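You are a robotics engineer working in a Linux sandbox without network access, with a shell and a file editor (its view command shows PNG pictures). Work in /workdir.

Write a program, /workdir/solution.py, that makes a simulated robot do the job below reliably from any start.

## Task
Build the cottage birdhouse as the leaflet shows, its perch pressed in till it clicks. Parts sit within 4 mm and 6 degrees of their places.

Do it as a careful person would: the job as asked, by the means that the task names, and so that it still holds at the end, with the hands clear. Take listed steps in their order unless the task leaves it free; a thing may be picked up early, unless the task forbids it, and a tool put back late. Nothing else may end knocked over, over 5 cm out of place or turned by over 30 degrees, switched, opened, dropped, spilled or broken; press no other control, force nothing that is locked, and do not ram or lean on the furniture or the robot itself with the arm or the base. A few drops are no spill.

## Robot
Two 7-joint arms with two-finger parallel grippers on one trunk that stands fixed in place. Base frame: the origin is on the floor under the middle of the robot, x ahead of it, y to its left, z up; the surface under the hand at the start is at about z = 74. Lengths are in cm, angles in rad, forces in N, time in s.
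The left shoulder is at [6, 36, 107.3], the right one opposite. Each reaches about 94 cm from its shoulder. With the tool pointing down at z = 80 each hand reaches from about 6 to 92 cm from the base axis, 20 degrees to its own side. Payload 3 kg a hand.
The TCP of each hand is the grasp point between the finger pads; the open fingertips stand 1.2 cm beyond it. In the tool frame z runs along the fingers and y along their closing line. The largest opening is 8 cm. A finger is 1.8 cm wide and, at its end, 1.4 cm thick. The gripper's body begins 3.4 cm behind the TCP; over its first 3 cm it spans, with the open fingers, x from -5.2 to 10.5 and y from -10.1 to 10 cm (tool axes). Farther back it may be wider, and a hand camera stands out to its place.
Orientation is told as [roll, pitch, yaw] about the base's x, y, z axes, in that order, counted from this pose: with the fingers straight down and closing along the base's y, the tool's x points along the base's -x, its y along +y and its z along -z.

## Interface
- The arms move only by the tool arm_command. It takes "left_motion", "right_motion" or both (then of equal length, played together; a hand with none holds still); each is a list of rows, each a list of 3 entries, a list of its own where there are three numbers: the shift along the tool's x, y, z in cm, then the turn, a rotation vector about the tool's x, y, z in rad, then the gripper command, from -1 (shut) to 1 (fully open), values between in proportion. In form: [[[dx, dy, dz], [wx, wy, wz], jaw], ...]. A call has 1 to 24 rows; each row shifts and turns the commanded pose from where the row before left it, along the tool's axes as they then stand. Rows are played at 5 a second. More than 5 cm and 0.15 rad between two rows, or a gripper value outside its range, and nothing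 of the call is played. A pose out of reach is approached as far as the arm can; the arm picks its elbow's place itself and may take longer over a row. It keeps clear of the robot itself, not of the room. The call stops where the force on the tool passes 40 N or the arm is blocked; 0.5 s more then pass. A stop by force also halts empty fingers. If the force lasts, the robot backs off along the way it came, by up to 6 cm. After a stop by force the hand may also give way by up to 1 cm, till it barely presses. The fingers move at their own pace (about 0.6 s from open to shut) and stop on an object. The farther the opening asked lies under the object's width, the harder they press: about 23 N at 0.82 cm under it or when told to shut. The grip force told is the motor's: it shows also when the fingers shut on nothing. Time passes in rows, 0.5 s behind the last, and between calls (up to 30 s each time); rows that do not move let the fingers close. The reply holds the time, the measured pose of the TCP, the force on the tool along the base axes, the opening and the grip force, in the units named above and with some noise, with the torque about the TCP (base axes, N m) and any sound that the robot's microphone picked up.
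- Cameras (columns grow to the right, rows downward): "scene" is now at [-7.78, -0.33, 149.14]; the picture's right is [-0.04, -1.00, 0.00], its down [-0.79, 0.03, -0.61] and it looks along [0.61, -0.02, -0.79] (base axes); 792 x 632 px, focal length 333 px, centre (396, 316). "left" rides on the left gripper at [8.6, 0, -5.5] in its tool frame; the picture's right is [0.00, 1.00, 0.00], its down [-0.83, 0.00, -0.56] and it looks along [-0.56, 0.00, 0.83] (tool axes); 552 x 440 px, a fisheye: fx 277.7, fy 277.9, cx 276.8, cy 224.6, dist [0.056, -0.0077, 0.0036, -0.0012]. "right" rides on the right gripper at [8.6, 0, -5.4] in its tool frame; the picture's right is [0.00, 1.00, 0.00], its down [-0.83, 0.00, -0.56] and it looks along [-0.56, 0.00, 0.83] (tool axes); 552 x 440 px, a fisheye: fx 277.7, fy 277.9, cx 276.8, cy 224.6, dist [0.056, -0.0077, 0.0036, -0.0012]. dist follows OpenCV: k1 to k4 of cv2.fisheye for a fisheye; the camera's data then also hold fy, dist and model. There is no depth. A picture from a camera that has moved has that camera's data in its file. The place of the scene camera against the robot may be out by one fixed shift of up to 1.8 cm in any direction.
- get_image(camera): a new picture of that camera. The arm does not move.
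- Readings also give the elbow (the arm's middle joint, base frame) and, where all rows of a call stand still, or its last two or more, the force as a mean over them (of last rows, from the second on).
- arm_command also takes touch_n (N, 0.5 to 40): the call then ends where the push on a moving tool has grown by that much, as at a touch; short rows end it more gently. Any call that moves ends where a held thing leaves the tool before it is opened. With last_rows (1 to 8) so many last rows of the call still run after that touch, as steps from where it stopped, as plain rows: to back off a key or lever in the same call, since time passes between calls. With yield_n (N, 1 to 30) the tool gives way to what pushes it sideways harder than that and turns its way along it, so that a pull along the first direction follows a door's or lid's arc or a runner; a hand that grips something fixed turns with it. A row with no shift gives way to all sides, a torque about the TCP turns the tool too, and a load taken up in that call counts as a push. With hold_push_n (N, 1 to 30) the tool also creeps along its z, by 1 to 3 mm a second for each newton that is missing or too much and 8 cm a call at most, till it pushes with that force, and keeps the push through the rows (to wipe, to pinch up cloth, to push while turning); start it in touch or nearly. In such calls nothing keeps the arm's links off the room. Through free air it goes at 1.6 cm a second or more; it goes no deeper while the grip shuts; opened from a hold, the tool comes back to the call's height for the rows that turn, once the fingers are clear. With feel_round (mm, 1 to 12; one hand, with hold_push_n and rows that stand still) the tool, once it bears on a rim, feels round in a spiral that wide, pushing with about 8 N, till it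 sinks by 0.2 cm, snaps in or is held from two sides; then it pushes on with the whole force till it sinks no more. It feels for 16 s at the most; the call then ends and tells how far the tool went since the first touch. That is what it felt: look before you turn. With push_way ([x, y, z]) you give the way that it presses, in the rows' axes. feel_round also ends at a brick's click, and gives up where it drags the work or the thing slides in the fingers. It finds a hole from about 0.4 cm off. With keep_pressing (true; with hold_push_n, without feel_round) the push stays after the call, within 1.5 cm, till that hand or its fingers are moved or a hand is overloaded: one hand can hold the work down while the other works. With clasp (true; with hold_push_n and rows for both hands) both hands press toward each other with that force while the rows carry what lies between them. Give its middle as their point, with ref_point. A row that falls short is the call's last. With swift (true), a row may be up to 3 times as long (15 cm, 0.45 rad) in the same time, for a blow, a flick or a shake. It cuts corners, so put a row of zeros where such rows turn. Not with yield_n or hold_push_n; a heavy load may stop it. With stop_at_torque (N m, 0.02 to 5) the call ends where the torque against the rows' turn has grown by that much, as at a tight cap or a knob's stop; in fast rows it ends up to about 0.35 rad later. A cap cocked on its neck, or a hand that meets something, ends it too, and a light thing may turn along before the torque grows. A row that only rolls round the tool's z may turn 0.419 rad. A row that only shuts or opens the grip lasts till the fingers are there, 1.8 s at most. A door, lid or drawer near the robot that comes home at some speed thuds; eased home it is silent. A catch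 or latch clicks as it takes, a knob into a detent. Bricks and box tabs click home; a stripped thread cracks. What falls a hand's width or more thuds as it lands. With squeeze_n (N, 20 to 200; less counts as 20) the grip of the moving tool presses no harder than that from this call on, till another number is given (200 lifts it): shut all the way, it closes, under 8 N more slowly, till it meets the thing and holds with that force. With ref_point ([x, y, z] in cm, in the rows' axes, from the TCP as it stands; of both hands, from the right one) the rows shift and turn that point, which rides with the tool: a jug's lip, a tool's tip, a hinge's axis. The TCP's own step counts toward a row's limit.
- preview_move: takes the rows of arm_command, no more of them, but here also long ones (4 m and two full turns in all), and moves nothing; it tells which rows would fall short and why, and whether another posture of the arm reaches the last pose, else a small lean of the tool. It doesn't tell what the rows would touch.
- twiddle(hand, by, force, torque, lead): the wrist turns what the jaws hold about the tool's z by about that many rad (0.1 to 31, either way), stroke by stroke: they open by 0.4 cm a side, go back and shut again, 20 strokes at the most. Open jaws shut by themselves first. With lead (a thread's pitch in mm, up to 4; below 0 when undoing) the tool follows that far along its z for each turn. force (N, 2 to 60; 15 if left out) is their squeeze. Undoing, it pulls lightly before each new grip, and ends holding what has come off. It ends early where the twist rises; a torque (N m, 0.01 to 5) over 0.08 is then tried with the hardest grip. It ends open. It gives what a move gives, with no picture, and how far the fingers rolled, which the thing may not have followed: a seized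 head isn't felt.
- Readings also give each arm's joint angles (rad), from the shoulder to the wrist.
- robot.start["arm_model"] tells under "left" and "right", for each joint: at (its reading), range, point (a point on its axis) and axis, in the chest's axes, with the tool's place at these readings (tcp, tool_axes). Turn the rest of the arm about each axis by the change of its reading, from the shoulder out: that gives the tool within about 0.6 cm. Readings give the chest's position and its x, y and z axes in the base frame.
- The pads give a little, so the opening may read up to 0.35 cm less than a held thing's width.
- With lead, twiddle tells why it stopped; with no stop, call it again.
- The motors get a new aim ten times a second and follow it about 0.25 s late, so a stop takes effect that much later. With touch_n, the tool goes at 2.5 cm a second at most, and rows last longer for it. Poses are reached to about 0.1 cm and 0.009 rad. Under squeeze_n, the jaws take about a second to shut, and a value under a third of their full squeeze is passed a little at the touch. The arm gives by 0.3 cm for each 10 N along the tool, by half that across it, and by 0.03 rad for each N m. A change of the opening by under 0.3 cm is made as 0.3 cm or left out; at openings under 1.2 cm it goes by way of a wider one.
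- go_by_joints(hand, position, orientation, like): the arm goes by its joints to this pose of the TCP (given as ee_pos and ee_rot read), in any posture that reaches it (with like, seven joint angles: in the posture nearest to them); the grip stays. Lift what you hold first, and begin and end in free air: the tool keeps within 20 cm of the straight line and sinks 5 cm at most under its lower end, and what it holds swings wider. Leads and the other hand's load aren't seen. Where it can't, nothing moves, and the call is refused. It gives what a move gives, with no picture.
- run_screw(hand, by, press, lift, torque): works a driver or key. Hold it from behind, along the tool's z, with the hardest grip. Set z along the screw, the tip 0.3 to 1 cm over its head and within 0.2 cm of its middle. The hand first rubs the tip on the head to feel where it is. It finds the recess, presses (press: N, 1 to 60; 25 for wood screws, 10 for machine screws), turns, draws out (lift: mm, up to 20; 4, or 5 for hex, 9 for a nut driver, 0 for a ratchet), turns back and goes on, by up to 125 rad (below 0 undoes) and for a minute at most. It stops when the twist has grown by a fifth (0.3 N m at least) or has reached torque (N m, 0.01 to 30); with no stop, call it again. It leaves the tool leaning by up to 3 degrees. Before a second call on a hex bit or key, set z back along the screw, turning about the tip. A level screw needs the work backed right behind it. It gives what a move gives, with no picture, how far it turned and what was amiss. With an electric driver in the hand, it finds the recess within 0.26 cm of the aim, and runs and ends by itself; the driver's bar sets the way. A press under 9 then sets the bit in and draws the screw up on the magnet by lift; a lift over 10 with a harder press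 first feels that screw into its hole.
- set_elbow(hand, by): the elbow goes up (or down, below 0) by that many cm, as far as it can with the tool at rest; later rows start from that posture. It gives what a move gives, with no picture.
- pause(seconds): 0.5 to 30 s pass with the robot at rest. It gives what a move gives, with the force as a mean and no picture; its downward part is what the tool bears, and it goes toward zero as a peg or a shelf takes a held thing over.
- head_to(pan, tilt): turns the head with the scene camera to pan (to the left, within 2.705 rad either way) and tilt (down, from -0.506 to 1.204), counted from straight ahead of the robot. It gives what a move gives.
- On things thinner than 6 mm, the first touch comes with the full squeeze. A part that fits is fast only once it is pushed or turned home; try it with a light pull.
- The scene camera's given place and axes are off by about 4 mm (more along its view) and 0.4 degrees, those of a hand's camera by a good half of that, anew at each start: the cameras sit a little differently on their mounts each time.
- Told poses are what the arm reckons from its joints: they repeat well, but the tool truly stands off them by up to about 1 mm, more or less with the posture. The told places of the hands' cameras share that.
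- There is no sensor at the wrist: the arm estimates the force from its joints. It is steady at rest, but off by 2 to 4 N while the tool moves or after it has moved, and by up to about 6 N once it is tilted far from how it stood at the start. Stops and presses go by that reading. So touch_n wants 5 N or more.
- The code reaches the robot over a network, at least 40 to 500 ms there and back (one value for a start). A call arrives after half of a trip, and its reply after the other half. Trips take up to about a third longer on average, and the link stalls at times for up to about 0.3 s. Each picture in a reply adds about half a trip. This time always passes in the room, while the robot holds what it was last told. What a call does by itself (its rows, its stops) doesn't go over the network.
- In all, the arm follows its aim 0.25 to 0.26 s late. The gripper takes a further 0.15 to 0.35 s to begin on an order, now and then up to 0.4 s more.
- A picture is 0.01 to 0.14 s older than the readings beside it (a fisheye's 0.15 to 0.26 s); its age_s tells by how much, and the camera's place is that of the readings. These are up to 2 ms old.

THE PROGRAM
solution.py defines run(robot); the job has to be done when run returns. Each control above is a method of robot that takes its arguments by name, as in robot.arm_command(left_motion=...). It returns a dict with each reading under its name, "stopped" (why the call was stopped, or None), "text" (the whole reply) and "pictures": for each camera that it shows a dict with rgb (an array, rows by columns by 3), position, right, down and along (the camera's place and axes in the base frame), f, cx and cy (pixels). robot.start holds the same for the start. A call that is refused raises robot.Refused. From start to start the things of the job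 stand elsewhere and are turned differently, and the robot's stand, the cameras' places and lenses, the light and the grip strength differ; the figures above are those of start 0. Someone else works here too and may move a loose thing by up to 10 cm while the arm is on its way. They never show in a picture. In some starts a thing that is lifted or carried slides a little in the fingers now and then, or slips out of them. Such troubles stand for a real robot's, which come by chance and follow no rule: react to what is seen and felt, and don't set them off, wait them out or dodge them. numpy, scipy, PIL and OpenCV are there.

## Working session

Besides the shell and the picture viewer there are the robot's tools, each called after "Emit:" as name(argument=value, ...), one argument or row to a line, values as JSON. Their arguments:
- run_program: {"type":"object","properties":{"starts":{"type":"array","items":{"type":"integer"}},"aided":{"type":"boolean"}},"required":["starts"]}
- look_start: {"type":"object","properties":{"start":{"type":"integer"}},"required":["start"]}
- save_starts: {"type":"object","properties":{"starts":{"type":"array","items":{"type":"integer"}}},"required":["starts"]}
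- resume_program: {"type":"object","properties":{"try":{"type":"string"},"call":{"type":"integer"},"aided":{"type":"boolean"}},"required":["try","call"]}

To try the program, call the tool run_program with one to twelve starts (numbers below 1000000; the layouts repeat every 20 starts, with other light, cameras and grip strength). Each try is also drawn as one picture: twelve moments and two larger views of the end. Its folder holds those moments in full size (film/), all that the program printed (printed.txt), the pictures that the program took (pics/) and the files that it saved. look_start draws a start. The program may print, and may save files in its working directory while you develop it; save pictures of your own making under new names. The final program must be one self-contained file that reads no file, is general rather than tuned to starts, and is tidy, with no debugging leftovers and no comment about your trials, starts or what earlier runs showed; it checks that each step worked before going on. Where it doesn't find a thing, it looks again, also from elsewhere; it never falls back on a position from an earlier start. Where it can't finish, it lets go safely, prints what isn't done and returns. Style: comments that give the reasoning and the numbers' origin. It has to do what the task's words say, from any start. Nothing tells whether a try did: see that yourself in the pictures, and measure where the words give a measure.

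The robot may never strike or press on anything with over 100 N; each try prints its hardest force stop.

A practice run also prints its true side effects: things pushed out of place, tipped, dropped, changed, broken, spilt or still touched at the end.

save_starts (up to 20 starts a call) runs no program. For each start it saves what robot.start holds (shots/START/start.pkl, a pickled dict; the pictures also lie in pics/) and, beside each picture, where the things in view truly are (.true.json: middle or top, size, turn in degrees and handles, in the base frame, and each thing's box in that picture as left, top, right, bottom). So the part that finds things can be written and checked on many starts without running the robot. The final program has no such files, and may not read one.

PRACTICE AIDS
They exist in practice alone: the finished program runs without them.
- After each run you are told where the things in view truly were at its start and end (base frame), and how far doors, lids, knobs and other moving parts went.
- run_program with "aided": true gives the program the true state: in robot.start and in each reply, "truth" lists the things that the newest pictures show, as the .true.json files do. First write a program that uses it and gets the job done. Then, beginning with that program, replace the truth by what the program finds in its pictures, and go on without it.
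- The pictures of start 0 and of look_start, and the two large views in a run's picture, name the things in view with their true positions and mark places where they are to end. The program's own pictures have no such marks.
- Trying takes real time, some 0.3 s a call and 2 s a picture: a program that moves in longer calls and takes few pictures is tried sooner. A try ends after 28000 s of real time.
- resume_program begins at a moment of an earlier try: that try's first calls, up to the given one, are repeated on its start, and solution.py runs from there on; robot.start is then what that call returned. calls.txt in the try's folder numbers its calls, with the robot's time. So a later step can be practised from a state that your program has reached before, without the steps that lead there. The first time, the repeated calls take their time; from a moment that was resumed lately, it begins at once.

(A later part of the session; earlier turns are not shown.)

```bash
cd /workdir && cat src/70_hands.py src/80_job.py
```

```text
# ------------------------------------------------------------------------------------------------- handling things

# Where a part does not go in at the measured place, it is tried beside it, by about the joint's play and then twice that.
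NUDGES = [(0, 0), (0, 0)] + [(r * x, r * y) for r in (0.08, 0.16) for x, y in ((0, 1), (0, -1), (1, 0), (-1, 0))]


class Hands(Bench):
    """Picking things up, laying them down and putting them into their seats."""

    def options(self, arm, thing, pose, grasp, way=Z):
        """Yields (cost, tool pose) for each clear way to have the hand on a thing at `pose`, coming from `way`."""
        tools = [pose @ T @ grasp.tool for T in thing.shape.turns]
        for twist, tool in sorted(((abs(arm.twist(tool)[0]), tool) for tool in tools), key=lambda t: t[0]):
            if twist < 155 * DEG:
                room = min(self.room(arm, shift(*(k * way)) @ tool, grasp.opening, (thing, thing.holder, self.base), 1.5)
                           for k in (0, 2.5, 7))
                if room > 0.25:
                    yield twist ** 2 / 2 + 3 * (1.5 - min(room, 1.5)), tool

    def plan(self, arm, thing, targets, grasps, way=Z):
        """The best way to bring a thing to one of the targets: (grasp, tool pose at the thing, at the target)."""
        plans = []
        for grasp in grasps:
            picks = list(itertools.islice(self.options(arm, thing, thing.pose, grasp), 4))
            places = [option for target in targets if picks
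                      for option in itertools.islice(self.options(arm, thing, target, grasp, way), 4)]
            plans += [(grasp.cost + a + b, grasp, pick, place) for a, pick in picks for b, place in places]
        for _, grasp, pick, place in sorted(plans, key=lambda plan: plan[0])[:12]:
            if arm.reaches(raised(pick, 8), pick, raised(pick, 8), raised(place, 12), place):
                return grasp, pick, place
        return None

    def fetch(self, arm, thing, targets, grasps, way=Z):
        """Picks a thing up. Returns the pose, of the targets and their equals, that the grip was chosen for."""
        for _ in range(4):
            plan = self.plan(arm, thing, targets, grasps, way)
            if plan is None:
                raise OutOfReach(f'there is no way to take the {thing.name}')
            grasp, pick, place = plan
            grip, expected = inv(thing.pose) @ pick, thing.pose
            self.travel(arm, raised(pick, 7), grasp.opening)
            # Only a thing that was seen just now, from straight above, and found where it should be, is reached for.
            if self.relocate(arm, thing.holder or thing) and apart(thing.pose, expected)[0] < 1.0 and apart(
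                    thing.pose, expected)[1] < 0.15:
                break
        else:
            raise Trouble(f'the {thing.name} does not stay put')
        # A part that leans in its rack is gripped as if it stood straight; the pads then straighten it.
        pose = upright(thing.pose, thing.holder.pose @ thing.seat) if thing.holder else thing.pose
        pick = upright(pose, levelled(thing.shape, pose)) @ grip
        arm.settle(raised(pick, 5))
        arm.go(pick, 0.6, touch_n=8)
        arm.grip(0)
        dbg('width', thing.name, arm.reading('grip_width'), arm.reading('force'), arm.reading('grip_force'))  #dbg
        if not -0.45 < arm.opening - grasp.width < 0.25:
            arm.grip(grasp.opening)
            raise Trouble(f'the jaws missed the {thing.name}')
        lift = 2.5 if thing.holder else 1.0                        # out of the rack, or just off the table
        thing.local = thing.seat = inv(grip)
        thing.holder, arm.load = arm, thing
        arm.go(raised(arm.aim, lift), 0.6)
        return place @ inv(grip)

    def release(self, arm, holder, way=Z, length=6.0):
        """Opens by 5 mm a side, which disturbs no neighbour, and draws back."""
        arm.load.put(arm.load.pose, holder)
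        arm.load = None
        arm.grip(arm.opening + 1.0)
        arm.go(shift(*(length * way)) @ arm.aim, 1.5)

    def move(self, arm, thing, targets):
        """Lays a thing down elsewhere on the table."""
        target = self.fetch(arm, thing, targets, thing.shape.handles or thing.shape.grasps)
        self.travel(arm, raised(target, 1.0) @ inv(thing.local))
        arm.feel(-Z, 1.05, 0.2, 7)
        self.release(arm, None)
        self.relocate(arm, thing)

    def sight(self, arm, also=()):
        """Measures the held part and the base in one picture, so that the camera's own errors cancel."""
        view, thing = arm.look(), arm.load
        self.base.local, thing.local = levelled(BASE, self.base.local), thing.seat
        fits = self.measure(view, {thing: SLID, self.base: LYING}, (14, 9, 5, 3, 2))
        self.base.local, slid = levelled(BASE, fits[self.base][1]), fits[thing][1]
        # One picture tells depth poorly, so small changes in the grip are not believed in full.
        if np.linalg.norm(carry(slid, thing.shape.corners) - carry(thing.seat, thing.shape.corners), axis=1).max() > 0.25:
            thing.local = thing.seat = slid
        for other in also:
            other.local = other.seat
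        fits = self.measure(view, {thing: HELD, self.base: LYING, **dict.fromkeys(also, SEATED)}, (4, 3, 2, 2))
        if fits[thing][0] < 0.3 or fits[self.base][0] < 0.4:
            raise Trouble(f'the {thing.name} or the base is not where it should be')
        for other, (support, local) in fits.items():
            if support > 0.3:
                other.local = local
        return view

    def line_up(self, arm, seat, tip, height, way, also=()):
        """Brings the held part's `tip` to `height` over where it enters. `seat` gives the part's aim in the room."""
        thing = arm.load
        for attempt in range(5):
            view = self.sight(arm, also=also)
            want, have = shift(*(height * way)) @ seat(), view.tool @ thing.local
            error = carry(want, tip) - carry(have, tip)
            askew = rotvec(want @ inv(have))
            dbg('line_up', error.round(3), askew.round(3))  #dbg
            across = np.linalg.norm(np.cross(error, way))
            if np.linalg.norm(askew) > 0.012 and attempt < 2:
                arm.settle(want @ inv(thing.local))
                continue
            if across > 0.025 or abs(error @ way) > 0.1:
                arm.glide(shift(*error) @ arm.aim, 0.8)
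            if across < 0.15:
                return
        raise Trouble(f'the {thing.name} will not line up')

    def insert(self, arm, seat, depth, posts=()):
        """Puts the held part down into its seat on the base, which is `depth` deep; a wall, between its two `posts`."""
        thing = arm.load
        tip = (0, 0, thing.shape.corners[:, 2].min())

        def aim():
            if not posts:
                return self.base.pose @ seat
            a, b = (carry(post.pose, (0, 0, POST_TOP)) for post in posts)
            yaw = yaw_of(self.base.pose @ seat)
            return flat(*(a + b)[:2] / 2, self.base.pose[2, 3], yaw + wrap(np.arctan2(*(b - a)[1::-1]) - yaw, np.pi))

        self.travel(arm, raised(self.base.pose @ seat, depth + 2.5) @ inv(thing.local))
        self.sight(arm, posts)
        arm.settle(raised(aim(), depth + 0.4) @ inv(thing.local))
        first = min(depth, 1.6)
        for x, y in NUDGES:
            self.line_up(arm, lambda: aim() @ shift(x, y), tip, depth + 0.4, Z, posts)
            left = arm.feel(-Z, first + 0.5, 0.12, 7)
            dbg('left', round(left, 2), arm.reading('force'))  #dbg
            if left < 0.4:
                break
            arm.go(raised(arm.aim, first + 0.5 - left), 0.5)
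        else:
            raise Trouble(f'the {thing.name} does not go in')
        if depth > first:
            left = arm.feel(-Z, depth - first + left - 0.5, 0.4, 8)
            left = arm.feel(-Z, 0.5 + left, 0.12, 7)
            dbg('left', round(left, 2), arm.reading('force'))  #dbg
        self.release(arm, self.base)
        dbg('rel', (inv(seat) @ thing.local)[:3, 3])  #dbg
        thing.local = thing.seat = seat
        self.locate(arm.look(), self.base)


# --------------------------------------------------------------------------------------------------------- the job

# A step of the leaflet: the hand that does it, the part, its seat on the base, and how far it goes down into that.
Step = collections.namedtuple('Step', 'side shape seat depth')
ENTRANCE_SEAT, ROOF_SEAT = flat(0, -2.5, 0), HOUSE @ shift(z=PEAK + ROOF_THICK)
STEPS = [Step('right', CAKE, raised(CAKE_HOLE, -WELL), WELL), Step('right', PLUG, raised(HOUSE, -WELL), WELL),
         *[Step('left', POST, socket, TENON) for socket in SOCKETS], Step('left', GABLE, flat(0, 7.5, 0), POST_TOP),
         *[Step('left', WINDOW, flat(x, 2.5, 0, 90 * DEG), POST_TOP) for x in (5.5, -5.5)],
         Step('left', ENTRANCE, ENTRANCE_SEAT, POST_TOP), Step('right', PERCH, ENTRANCE_SEAT @ BOSS, PERCH_TENON),
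         *[Step('right', FENCE, raised(slot, -SLOT_DEPTH), SLOT_DEPTH) for slot in SLOTS],
         Step('right', ROOF, ROOF_SEAT, 1.6), Step('right', FINCH, ROOF_SEAT, PEG)]
SMALL = (CAKE, PLUG, PERCH, FINCH)           # the parts that lie about loose and are easily moved out of the way
# While the perch is pressed in, the open fingers of the other hand stand behind the rear posts, at about its height.
BACKING = tool_at((0, 10.0, 8.5), 90 * DEG, 20 * DEG)


class Job(Hands):
    """The steps of the leaflet."""

    def loose(self, shape):
        return [thing for thing in self.every(shape) if thing.holder is not self.base]

    def targets(self, task):
        """Where a step's part may be put, and from which side. The finch goes in along the ridge and is then turned."""
        seats = [task.seat @ T for T in QUARTER_TURNS[1::2]] if task.shape is FINCH else [task.seat]
        return [self.base.pose @ seat for seat in seats], -self.base.pose[:3, 1] if task.shape is PERCH else Z

    def fits(self, thing, pose, room, spared=()):
        """Would the thing lie on the table at this pose, with that much room round it?"""
        xy = carry(pose, thing.shape.corners)[:, :2]
        return ((xy > self.table[0] + 2.5) & (xy < self.table[1] - 2.5)).all() and all(
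            gap(thing.shape, pose, other.shape, other.pose, room) >= room
            for other in self.things if other is not thing and other.shape not in spared)

    def rehearse(self, site):
        """Goes through the job in thought, with the base at `site`. Returns the small parts that would first have to
        be moved, or None if the hands would lack room in any case."""
        before, everything = [(thing, thing.local, thing.holder) for thing in self.things], self.things
        blocking = [t for t in everything if t.shape in SMALL and gap(BASE, site, t.shape, t.pose, 1.5) < 1.5]
        self.base.local, self.things = site, [thing for thing in everything if thing not in blocking]
        try:
            for task in STEPS:
                arm, (targets, way) = getattr(self, task.side), self.targets(task)
                things = [t for t in everything if t.shape is task.shape and t.holder is not self.base]
                grasps = [grasp for grasp in task.shape.grasps
                          if any(any(self.options(arm, things[0], T, grasp, way)) for T in targets)]
                if not grasps or task.shape is PERCH and self.room(self.left, site @ BACKING, 8, self.riders(self.base)) < 1.5:
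                    return None
                thing = next((t for t in things for grasp in grasps if any(self.options(arm, t, t.pose, grasp))), None)
                if thing is None and task.shape not in SMALL:
                    return None
                if thing is None and things[0] not in blocking:
                    blocking.append(things[0])
                thing = thing or things[0]
                thing.local, thing.holder = task.seat, self.base
                self.things += [thing] * (thing not in self.things)
            return blocking
        finally:
            self.things = everything
            for thing, local, holder in before:
                thing.local, thing.holder = local, holder

    def choose_site(self):
        """The perch goes in from the front, so the base has to face the robot, where both arms reach well: that is
        round x = 54, y = -3, and no farther out than the left hand can back the house. Returns site and blockers."""
        here = levelled(BASE, self.base.pose)
        sites = [here] + [flat(x, y, here[2, 3], yaw * DEG) for x in range(44, 68, 2) for y in range(-24, 14, 2)
                          for yaw in (-90, -102, -78)]
        ranked = []
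        for site in sites:
            x, y, askew = *site[:2, 3], abs(wrap(yaw_of(site) + 90 * DEG))
            if askew < 16 * DEG and np.hypot(x + 11, y - 36) < 80 and self.fits(self.base, site, 1.5, SMALL):
                ranked.append((np.hypot(x - 54, y + 3) / 5 + askew / (8 * DEG) + (site is not here), site))
        best, cost = None, np.inf
        for price, site in sorted(ranked, key=lambda r: r[0]):
            # Moving a part aside counts as much as 10 cm off the best place.
            if price + 2 * sum(gap(BASE, site, t.shape, t.pose, 1.5) < 1.5 for t in self.things if t.shape in SMALL) < cost:
                blocking = self.rehearse(site)
                if blocking is not None and price + 2 * len(blocking) < cost:
                    best, cost = (site, blocking), price + 2 * len(blocking)
        if best is None:
            raise Trouble('there is no room for the house')
        return best

    def set_aside(self, thing, site):
        """Lays a small part where it is in nobody's way, and can be taken again when the house stands at `site`."""
        arm, house = self.right, Thing(HOUSE_SPACE, site)
        rest = levelled(thing.shape, thing.pose)
        spots = [flat(x, y, 0, yaw * DEG) @ shift(*-rest[:2, 3]) @ rest for x in range(34, 72, 3)
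                 for y in range(-62, 10, 3) for yaw in (0, 45, -45, 90, -90, 135, -135, 180)]
        spots.sort(key=lambda T: apart(T, rest)[0] / 10 + apart(T, rest)[1] + min(
            abs(arm.twist(T @ U @ grasp.tool)[0]) for U in thing.shape.turns for grasp in thing.shape.grasps) ** 2)
        self.things.append(house)
        good = list(itertools.islice((T for T in spots if self.fits(thing, T, 3.0) and any(
            any(self.options(arm, thing, T, grasp)) for grasp in thing.shape.grasps)), 6))
        self.things.remove(house)
        self.move(arm, thing, good)

    def place_base(self):
        if not self.right.calibrated:
            self.calibrate(self.right)
        site, blocking = self.choose_site()
        dbg('site', site[:2, 3], round(yaw_of(site) / DEG), [t.name for t in blocking])  #dbg
        for thing in blocking:
            self.set_aside(thing, site)
        for _ in range(4):
            distance, angle = apart(self.base.pose, site)
            if distance < 0.8 and angle < 4 * DEG:
                return
            try:
                self.move(self.right, self.base, [site])
            except OutOfReach:               # the wrist can't do a half turn in one go; the base is square enough for two
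                self.move(self.right, self.base, [site @ T for T in QUARTER_TURNS[1::2]])
        raise Trouble('the base does not get to its place')

    def fit(self, task):
        """Does one step of the leaflet."""
        arm = getattr(self, task.side)
        other = self.left if arm is self.right else self.right
        self.travel(other, other.lookout)
        if not arm.calibrated:
            self.calibrate(arm)
        targets, way = self.targets(task)
        things = self.loose(task.shape)
        thing = next((t for t in things if self.plan(arm, t, targets, t.shape.grasps, way)), things[0])
        seat = inv(self.base.pose) @ self.fetch(arm, thing, targets, thing.shape.grasps, way)
        if task.shape is PERCH:
            return self.press_perch()
        posts = [post for post in self.every(POST) if task.depth == POST_TOP and apart(post.seat, seat)[0] < 6]
        self.insert(arm, seat, task.depth, posts)

    def press_perch(self):
        left, right, perch, wall = self.left, self.right, self.right.load, self.every(ENTRANCE)[0]
        self.travel(left, self.base.pose @ shift(0, 1.5, 8) @ BACKING, 8)
        self.relocate(left, self.base)
        left.go(self.base.pose @ shift(0, 1.0, 0) @ BACKING, 0.6, touch_n=7)
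        left.go(self.base.pose @ BACKING, 0.3)
        out = -self.base.pose[:3, 1]
        self.travel(right, shift(*(3 * out)) @ wall.pose @ BOSS @ inv(perch.local))
        self.sight(right, [wall])
        right.settle(shift(*((PERCH_TENON + 0.3) * out)) @ wall.pose @ BOSS @ inv(perch.local))
        self.line_up(right, lambda: wall.pose @ BOSS, (0, PERCH_TENON, 0), PERCH_TENON + 0.3, out, [wall])
        left_ = right.feel(-out, PERCH_TENON + 0.6, 0.1, 7)
        dbg('left', left_, right.reading('force'))  #dbg
        self.sight(right, also=[wall])
        dbg('perch', (inv(wall.pose @ BOSS) @ perch.pose)[:3, 3])  #dbg
        p0 = right.pose
        right.play([right.aim] * 3, hold_push_n=28, feel_round=3, push_way=(right.aim[:3, :3].T @ -out).round(3).tolist())
        dbg(right.reply['text'][:900], (right.pose - p0)[:3, 3])  #dbg
        right.aim = right.pose
        self.sight(right, also=[wall])
        dbg('perch', (inv(wall.pose @ BOSS) @ perch.pose)[:3, 3])  #dbg
        self.release(right, self.base, out, 3)
        perch.seat = wall.seat @ BOSS
        left.go(shift(*(-1.0 * out)) @ left.aim, 0.5)
        left.go(raised(left.aim, 10))
        self.travel(left, left.lookout)
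        self.locate(right.look(), self.base)

    def steps(self):
        counts = collections.Counter()
        steps = [('survey', self.survey), ('base', self.place_base)]
        for task in STEPS:
            counts[task.shape] += 1
            number = str(counts[task.shape]) if sum(s.shape is task.shape for s in STEPS) > 1 else ''
            steps.append((f'{task.shape.name} {number}'.strip(), functools.partial(self.fit, task)))
        return steps
```

```bash
cd /workdir && cat src/30_vision.py src/40_find.py
```

```text
# ------------------------------------------------------------------------------------------------------- pictures

class View:
    """One picture with its camera."""

    def __init__(self, picture):
        self.rgb = picture['rgb'].astype(np.float32)
        self.light = (self.rgb / self.rgb.mean()) ** 2.2           # only in linear light does blur leave edges in place
        self.focal = np.array([picture['f'], picture.get('fy', picture['f'])])
        self.centre = np.array([picture['cx'], picture['cy']]) - 0.5   # told from the first pixel's corner
        self.dist = picture['dist'] if picture.get('model') == 'fisheye' else None
        self.pose = shift(*picture['position'])
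        axes = np.column_stack([picture[k] for k in ('right', 'down', 'along')])
        self.pose[:3, :3] = Rotation.from_matrix(axes).as_matrix()
        self.screens = []                    # (shape, pose) of what rides with the camera and blocks its view
        self.arm = self.tool = self.search = None
        self.channels = {}

    def pixels(self, points):
        """Where points, given in the camera's frame, fall in the picture."""
        xy, z = points[..., :2], points[..., 2:]
        if self.dist is None:
            return self.centre + self.focal * xy / np.maximum(z, 1e-3)
        r = np.linalg.norm(xy, axis=-1, keepdims=True) + 1e-9
        angle = np.minimum(np.arctan2(r, z), 1.5)
        return self.centre + self.focal * xy / r * angle * np.polyval([*self.dist[::-1], 1.0], angle ** 2)

    def project(self, points):
        return self.pixels(carry(inv(self.pose), points))

    def sight(self, uv):
        """The direction, in the room, in which a pixel looks."""
        xy = (uv - self.centre) / self.focal
        if self.dist is not None:
            r = angle = np.linalg.norm(xy) + 1e-9
            for _ in range(5):
                angle = r / np.polyval([*self.dist[::-1], 1.0], angle ** 2)
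            xy = xy / r * np.tan(min(angle, 1.5))
        return self.pose[:3, :3] @ unit(np.array([*xy, 1.0]))

    def shows(self, uv, margin=3):
        """Which pixels lie in the picture? A fisheye's corners are black beyond 1.07 rad from its axis."""
        size = np.array(self.rgb.shape[1::-1])
        inside = ((uv >= margin) & (uv < size - 1 - margin)).all(axis=-1)
        if self.dist is not None:
            inside &= np.linalg.norm((uv - self.centre) / self.focal, axis=-1) < 1.1
        return inside

    def channel(self, name):
        if name not in self.channels:
            mixes = {'R': (1, 0, 0), 'G': (0, 1, 0), 'white': (0, 0, 1), 'blue': (-1, 0, 1), 'yellow': (0.5, 0.5, -0.4),
                     'red': (0.6, -1.2, 0), 'warm': (1, -1, 0), 'grey': (0.3, 0.4, 0.3)}
            self.channels[name] = self.light @ np.array(mixes[name], np.float32)
        return self.channels[name]


def sample(image, uv):
    """The image's values at a two-dimensional array of pixel places."""
    uv = uv.astype(np.float32)
    return cv2.remap(image, uv[..., 0], uv[..., 1], cv2.INTER_CUBIC, borderMode=cv2.BORDER_REPLICATE)


class Sighting:
    """The edge points of a shape that a view should show, and where the picture has edges near them."""

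    def __init__(self, view, shape, in_camera, screens, creases):
        eye = inv(in_camera)[:3, 3]
        sight = eye - shape.points
        sight /= np.linalg.norm(sight, axis=1, keepdims=True)
        facing1, facing2 = (sight * shape.face1).sum(axis=1), (sight * shape.face2).sum(axis=1)
        is_mark = shape.mark != 0
        outline = (facing1 > 0) != (facing2 > 0)
        crease = (np.minimum(facing1, facing2) > 0.15) & ((shape.face1 * shape.face2).sum(axis=1) < 0.5)
        use = np.where(is_mark, facing1 > 0.2, outline | (crease & creases))
        use &= np.abs((sight * shape.tangent).sum(axis=1)) < 0.97
        uv = view.pixels(carry(in_camera, shape.points))
        use &= view.shows(uv) & (carry(in_camera, shape.points)[:, 2] > 1)
        k = np.flatnonzero(use)
        k = k[~shape.hides(eye, shape.points[k] + 0.03 * sight[k], -0.005)]
        for other, pose in screens:
            to_other = inv(pose) @ view.pose @ in_camera
            k = k[~other.hides(carry(to_other, eye), carry(to_other, shape.points[k]), 0.2)]
        self.view, self.points, self.tones = view, shape.points[k], shape.tones[k]
        self.k = k  #dbg
        ahead = view.pixels(carry(in_camera, self.points + 0.01 * shape.tangent[k])) - uv[k]
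        ahead /= np.linalg.norm(ahead, axis=1, keepdims=True)
        outward = np.where(is_mark[k, None], shape.face2[k], shape.face1[k] + shape.face2[k])
        outward = view.pixels(carry(in_camera, self.points + 0.01 * outward)) - uv[k]
        self.normal = ahead[:, ::-1] * [1, -1]
        self.normal *= np.where((self.normal * outward).sum(axis=1) < 0, -1, 1)[:, None]
        self.sign = np.where(is_mark, shape.mark, outline)[k]      # 0: either side may be the brighter
        self.uv = uv[k]

    def search(self, reach):
        """Takes for each point the best edge within `reach` pixels across it: strong, near and the right way round."""
        if not len(self.points):
            self.found, self.weight, self.seen = np.zeros(0, bool), np.zeros(0), self.uv
            return
        t = np.arange(-reach - 1.5, reach + 1.51, 0.5)
        line = self.uv[:, None] + t[:, None] * self.normal[:, None]
        beside = self.normal[:, None, ::-1] * [1, -1]
        drop = np.zeros((len(line), len(t) - 4))
        for tones in np.unique(self.tones):
            for signed in (True, False):
                k = np.flatnonzero((self.tones == tones) & ((self.sign != 0) == signed))
                for tone in (tones.split() if signed else ['G']) if len(k) else ():
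                    profile = np.mean([sample(self.view.channel(tone), line[k] + s * beside[k]) for s in (-1, 0, 1)], axis=0)
                    change = profile[:, :-4] - profile[:, 4:]
                    drop[k] = np.maximum(drop[k], change * self.sign[k, None] if signed else np.abs(change))
        # A step is judged as the eye and the grain see it, against the brightness round it.
        drop /= 2.2 * np.maximum(sample(self.view.channel('grey'), line).mean(axis=1, keepdims=True), 0.05) ** 0.55
        t, left, middle, right = t[3:-3], drop[:, :-2], drop[:, 1:-1], drop[:, 2:]
        merit = np.minimum(middle, 0.25) * np.exp(-0.5 * (t / reach) ** 2) * ((middle >= left) & (middle > right))
        rows, best = np.arange(len(merit)), merit.argmax(axis=1)
        left, middle, right = left[rows, best], middle[rows, best], right[rows, best]
        offset = t[best] + 0.25 * (right - left) / np.maximum(2 * middle - left - right, 1e-6)
        self.found = merit[rows, best] > 0.025                     # the grain makes steps of about 0.02
        self.weight = self.found * np.clip(middle / 0.15, 0, 1) * np.where(self.sign == 0, 0.5, 1.0)
        self.seen = self.uv + np.where(self.found, offset, 0.0)[:, None] * self.normal

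    def misses(self, in_camera):
        return ((self.view.pixels(carry(in_camera, self.points)) - self.seen) * self.normal).sum(axis=1)


def align(subjects, place, spread, reaches=(8, 5, 3, 2, 2), creases=True):
    """Moves models till their edges lie on the pictures' edges.

    `subjects` lists (view, shape, screens); place(x) gives each shape's pose in its camera for the unknowns x, whose
    likely sizes are `spread`. Returns x and, for each subject, the share of its edge points that the picture bears out.
    """
    # Blur and glare make a thing look a little larger or smaller than it is. That is one more unknown for each.
    n, spread = len(spread), np.r_[spread, [0.4] * len(subjects)]
    x = np.zeros(len(spread))
    for reach in reaches:
        sightings = [Sighting(view, shape, T, screens, creases and reach <= 2)
                     for (view, shape, screens), T in zip(subjects, place(x[:n]))]
        if sum(len(s.points) for s in sightings) < 8:
            return x[:n], np.zeros(len(subjects))
        for s in sightings:
            s.search(reach)
        weight = np.concatenate([s.weight for s in sightings])

        def misses(x):
            return np.concatenate([s.misses(T) + grown * s.sign for s, T, grown in zip(sightings, place(x[:n]), x[n:])])

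        miss, start = misses(x), x.copy()
        J = np.column_stack([(misses(x + 1e-4 * e) - miss) / 1e-4 for e in np.eye(len(x))])
        for scale in (0.6, 0.4, 0.25, 0.2, 0.2):
            w = weight / (1 + ((miss + J @ (x - start)) / (scale * reach)) ** 2) ** 2
            # Neighbouring points share their errors, so each counts as if it were good to a whole pixel only.
            x = np.linalg.solve(J.T @ (w[:, None] * J) + np.diag(spread ** -2.0), J.T @ (w * (J @ start - miss)))
    _DBG['align'] = sightings, place(x[:n]), J, w; _DBG['x'] = x  #dbg
    good = np.split(np.abs(misses(x)) < 1.0, np.cumsum([len(s.points) for s in sightings]))
    return x[:n], np.array([np.sum(s.found & ok) / max(len(ok), 20) for s, ok in zip(sightings, good)])


# -------------------------------------------------------------------------------------------------- finding things

# Each colour as ranges of log(red / green), log(blue / green) and log(green), all counted from the table's brown. That
# takes out the light's and the camera's cast. The ranges lie round what the parts show, with room for shade.
COLOURS = {'table': ((-0.16, 0.16), (-0.2, 0.2), (-1.0, 0.7)), 'green': ((-1.3, -0.65), (-0.45, 0.25), (-0.4, 3)),
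           'blue': ((-1.4, -0.65), (0.42, 1.4), (-0.4, 3)), 'white': ((-0.66, -0.18), (0.06, 0.8), (0.2, 3)),
           'red': ((0.6, 2.0), (0.1, 1.3), (-2, 1)), 'yellow': ((-0.45, 0.25), (-2.5, -0.65), (-0.3, 3)),
           'seed': ((-0.5, -0.18), (-0.45, 0.17), (0.95, 3)), 'wood': ((-0.13, 0.25), (-0.65, -0.12), (0.2, 1.4)),
           'rack': ((-0.08, 0.3), (-0.7, -0.17), (-0.7, 1.4)), 'peat': ((-0.32, -0.03), (0.09, 0.45), (-1.3, -0.15))}


def likeness(logs, colour):
    """For each pixel, from 0 to 1, how well it agrees with a colour."""
    low, high = np.array(COLOURS[colour], np.float32).T
    return np.clip(0.5 + np.minimum(logs - low, high - logs) / np.float32([0.1, 0.12, 0.3]), 0, 1).min(axis=-1)


class Search:
    """Seeks things in one view by their colours and silhouettes."""

    def __init__(self, view, table=None):
        self.view, self.maps = view, {}
        light = cv2.GaussianBlur(view.light, (0, 0), 0.8) + 0.01
        logs = np.log(light / light[..., 1:2])[..., [0, 2, 1]]
        logs[..., 2] = np.log(light[..., 1])
        # The table's brown is the commonest one straight ahead; then its slow changes over the picture are followed.
        uv = view.project(np.mgrid[40:90, -50:50, TABLE:TABLE + 1].reshape(3, -1).T)
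        ahead = logs[tuple(uv[view.shows(uv)].astype(int).T[::-1])]
        brown = ahead[(ahead[:, 0] > 0.3) & (ahead[:, 0] < 1.3) & (ahead[:, 1] < -0.3)]
        logs -= np.median(brown, axis=0) if len(brown) else 0
        self.bare = likeness(logs, 'table')
        self.logs = logs - cv2.blur(logs * self.bare[..., None], (61, 61)) / (cv2.blur(self.bare, (61, 61))[..., None] + 0.02)
        self.open = np.ones(logs.shape[:2], np.uint8)              # the pixels that nothing else accounts for
        if table is not None:
            rim = carry(shift(*table.mean(axis=0), TABLE), np.column_stack([
                rectangle(*(np.array(TABLE_SIZE) + 3)), np.zeros(4)]))
            rim = np.vstack([along(a, b, 2.0) for a, b in zip(rim, np.roll(rim, -1, axis=0))])
            self.open = cv2.fillPoly(self.open * 0, [view.project(rim).astype(np.int32)], 1)
        self.field = self.open

    def reopen(self, known):
        """Leaves all to the search but what the hand and the known things, given as (shape, pose), hide."""
        self.open = self.field.copy()
        for shape, pose in self.view.screens + known:
            self.cover(shape, pose)

    def like(self, colour):
        if colour not in self.maps:
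            self.maps[colour] = likeness(self.logs, colour)
        return self.maps[colour]

    def table(self):
        """The table's nearest right and farthest left corner: where a rectangle of its size is most like it."""
        grid = np.stack(np.meshgrid(np.arange(10, 125.0), np.arange(-90, 90.0), [TABLE], indexing='ij'), axis=-1)[:, :, 0]
        like = sample(self.bare, self.view.project(grid)) - 0.3
        fits = cv2.matchTemplate(like, np.ones(TABLE_SIZE, np.float32), cv2.TM_CCORR)
        corner = grid[np.unravel_index(fits.argmax(), fits.shape)][:2]
        return np.array([corner, corner + TABLE_SIZE])

    def paint(self, image, outlines, value, origin=(0, 0)):
        for uv in outlines:
            cv2.fillConvexPoly(image, cv2.convexHull(np.int32(16 * (uv - origin))), value, cv2.LINE_8, 4)

    def cover(self, shape, pose):
        """Takes a known thing out of the search. Its edges are drawn piece by piece, as a fisheye bends them."""
        free = np.ones_like(self.open)
        for solid in shape.solids:
            points = solid.corners[solid.hull.simplices]
            points = np.concatenate([points, (points + np.roll(points, 1, axis=1)) / 2], axis=1)
            self.paint(free, self.view.project(carry(pose, points)), 0)
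        self.open &= cv2.erode(free, np.ones((5, 5), np.uint8))

    def overlap(self, shape, pose):
        """From 0 to 1, how well each of the shape's colours fills its silhouette and keeps within it."""
        outlines = [[self.view.project(carry(pose, s)) for s in solids] for _, solids in shape.patches]
        uv = np.vstack([uv for patch in outlines for uv in patch])
        band = int(np.clip(0.15 * np.ptp(uv, axis=0).max(), 3, 8))
        low = np.maximum(uv.min(axis=0) - band, 0).astype(int)
        high = np.minimum(uv.max(axis=0) + band + 1, self.open.shape[::-1]).astype(int)
        if (high - low < 2 * band).any():
            return 0.0
        window = np.s_[low[1]:high[1], low[0]:high[0]]
        labels, score = np.zeros_like(self.open[window]), 1.0
        for k, patch in enumerate(outlines):
            self.paint(labels, patch, k + 1, low)
        for k, (colour, _) in enumerate(shape.patches):
            inside, like = np.uint8(labels == k + 1), self.like(colour)[window] * self.open[window]
            near = cv2.dilate(inside, np.ones((2 * band + 1, 2 * band + 1), np.uint8))
            area = (inside * (0.4 + 0.6 * self.open[window])).sum()            # what is hidden counts a little against
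            score *= 2 * (like * inside).sum() / (area + (like * near).sum() + 1)
        return score ** (1 / len(shape.patches))

    def seeds(self, shape, rest):
        """Places to start from, under the thickest clusters of each of the shape's colours: (place, pose about it)."""
        size = 0.4 * shape.radius * self.view.focal[0] / (1.2 * (self.view.pose[2, 3] - TABLE))
        for colour, solids in shape.patches:
            middle = carry(rest, np.vstack(solids).mean(axis=0))
            dense = cv2.GaussianBlur(self.like(colour) * self.open, (0, 0), np.clip(size, 1.5, 20))
            rows, columns = np.nonzero((dense == cv2.dilate(dense, np.ones((7, 7)))) & (dense > 0.03))
            for k in np.argsort(-dense[rows, columns])[:4]:
                sight = self.view.sight(np.array([columns[k], rows[k]]))
                if sight[2] < -0.2:
                    point = self.view.pose[:3, 3] + sight * (middle[2] - self.view.pose[2, 3]) / sight[2]
                    yield point[:2], shift(-middle[0], -middle[1]) @ rest

    def sharpen(self, shape, pose):
        """Fits the edges of a shape that lies on the table, and of what stands in it. Returns support and pose."""
        parts, frame = [(shape, np.eye(4))] + shape.stock, shift(*carry(pose, shape.middle))

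        def moved(x):
            return frame @ flat(x[0], x[1], 0, x[2]) @ inv(frame) @ pose

        subjects = [(self.view, part, self.view.screens + [(other, pose @ U) for other, U in parts if U is not T])
                    for part, T in parts]
        x, support = align(subjects, lambda x: [inv(self.view.pose) @ moved(x) @ T for _, T in parts],
                           [0.5, 0.5, 0.1], (4, 3, 2))
        return support.mean(), moved(x)


def find(shape, searches):
    """The pose in which the shape best matches all the views, or None if it matches none of them well."""
    def score(place, rest):
        if np.abs(wrap(yaw_of(place) - shape.yaws)).min() > 10 * DEG and not len(shape.points):
            return 0.0
        return sum(search.overlap(shape, place @ rest) ** 2 for search in searches)

    starts, found = [], []
    for point, rest in (seed for search in searches for rest in shape.rests for seed in search.seeds(shape, rest)):
        tries = [flat(*point, 0, yaw) for yaw in shape.yaws]
        starts += sorted(((score(place, rest), place, rest) for place in tries), key=lambda t: -t[0])[:3]
    for best, place, rest in sorted(starts, key=lambda t: -t[0])[:10]:
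        # The longest stride is about the pitch of a rack, where the match has false peaks.
        for stride in np.array([0.45, 0.16, 0.08, 0.04, 0.45, 0.08, 0.04, 0.02]) * max(shape.radius, 4):
            moves = [flat(x, y, 0, yaw / shape.radius) for x, y, yaw in stride * np.vstack([np.eye(3), -np.eye(3)])]
            for _ in range(6):
                better, moved = max(((score(place @ move, rest), place @ move) for move in moves), key=lambda m: m[0])
                if better <= best:
                    break
                best, place = better, moved
        found.append((best, place, rest))
    if not found:
        return None
    _, place, rest = max(found, key=lambda f: f[0])
    search = max(searches, key=lambda s: s.overlap(shape, place @ rest))
    overlap = search.overlap(shape, place @ rest)
    if overlap < 0.45 or not len(shape.points):
        return place @ rest if overlap >= 0.45 else None
    # Some silhouettes hardly change with a quarter or half turn, as the base's and the perch's. The edges decide.
    tries = [place @ T @ rest for T in QUARTER_TURNS if search.overlap(shape, place @ T @ rest) > 0.8 * overlap]
    return max((search.sharpen(shape, T) for T in tries), key=lambda t: t[0])[1]
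```

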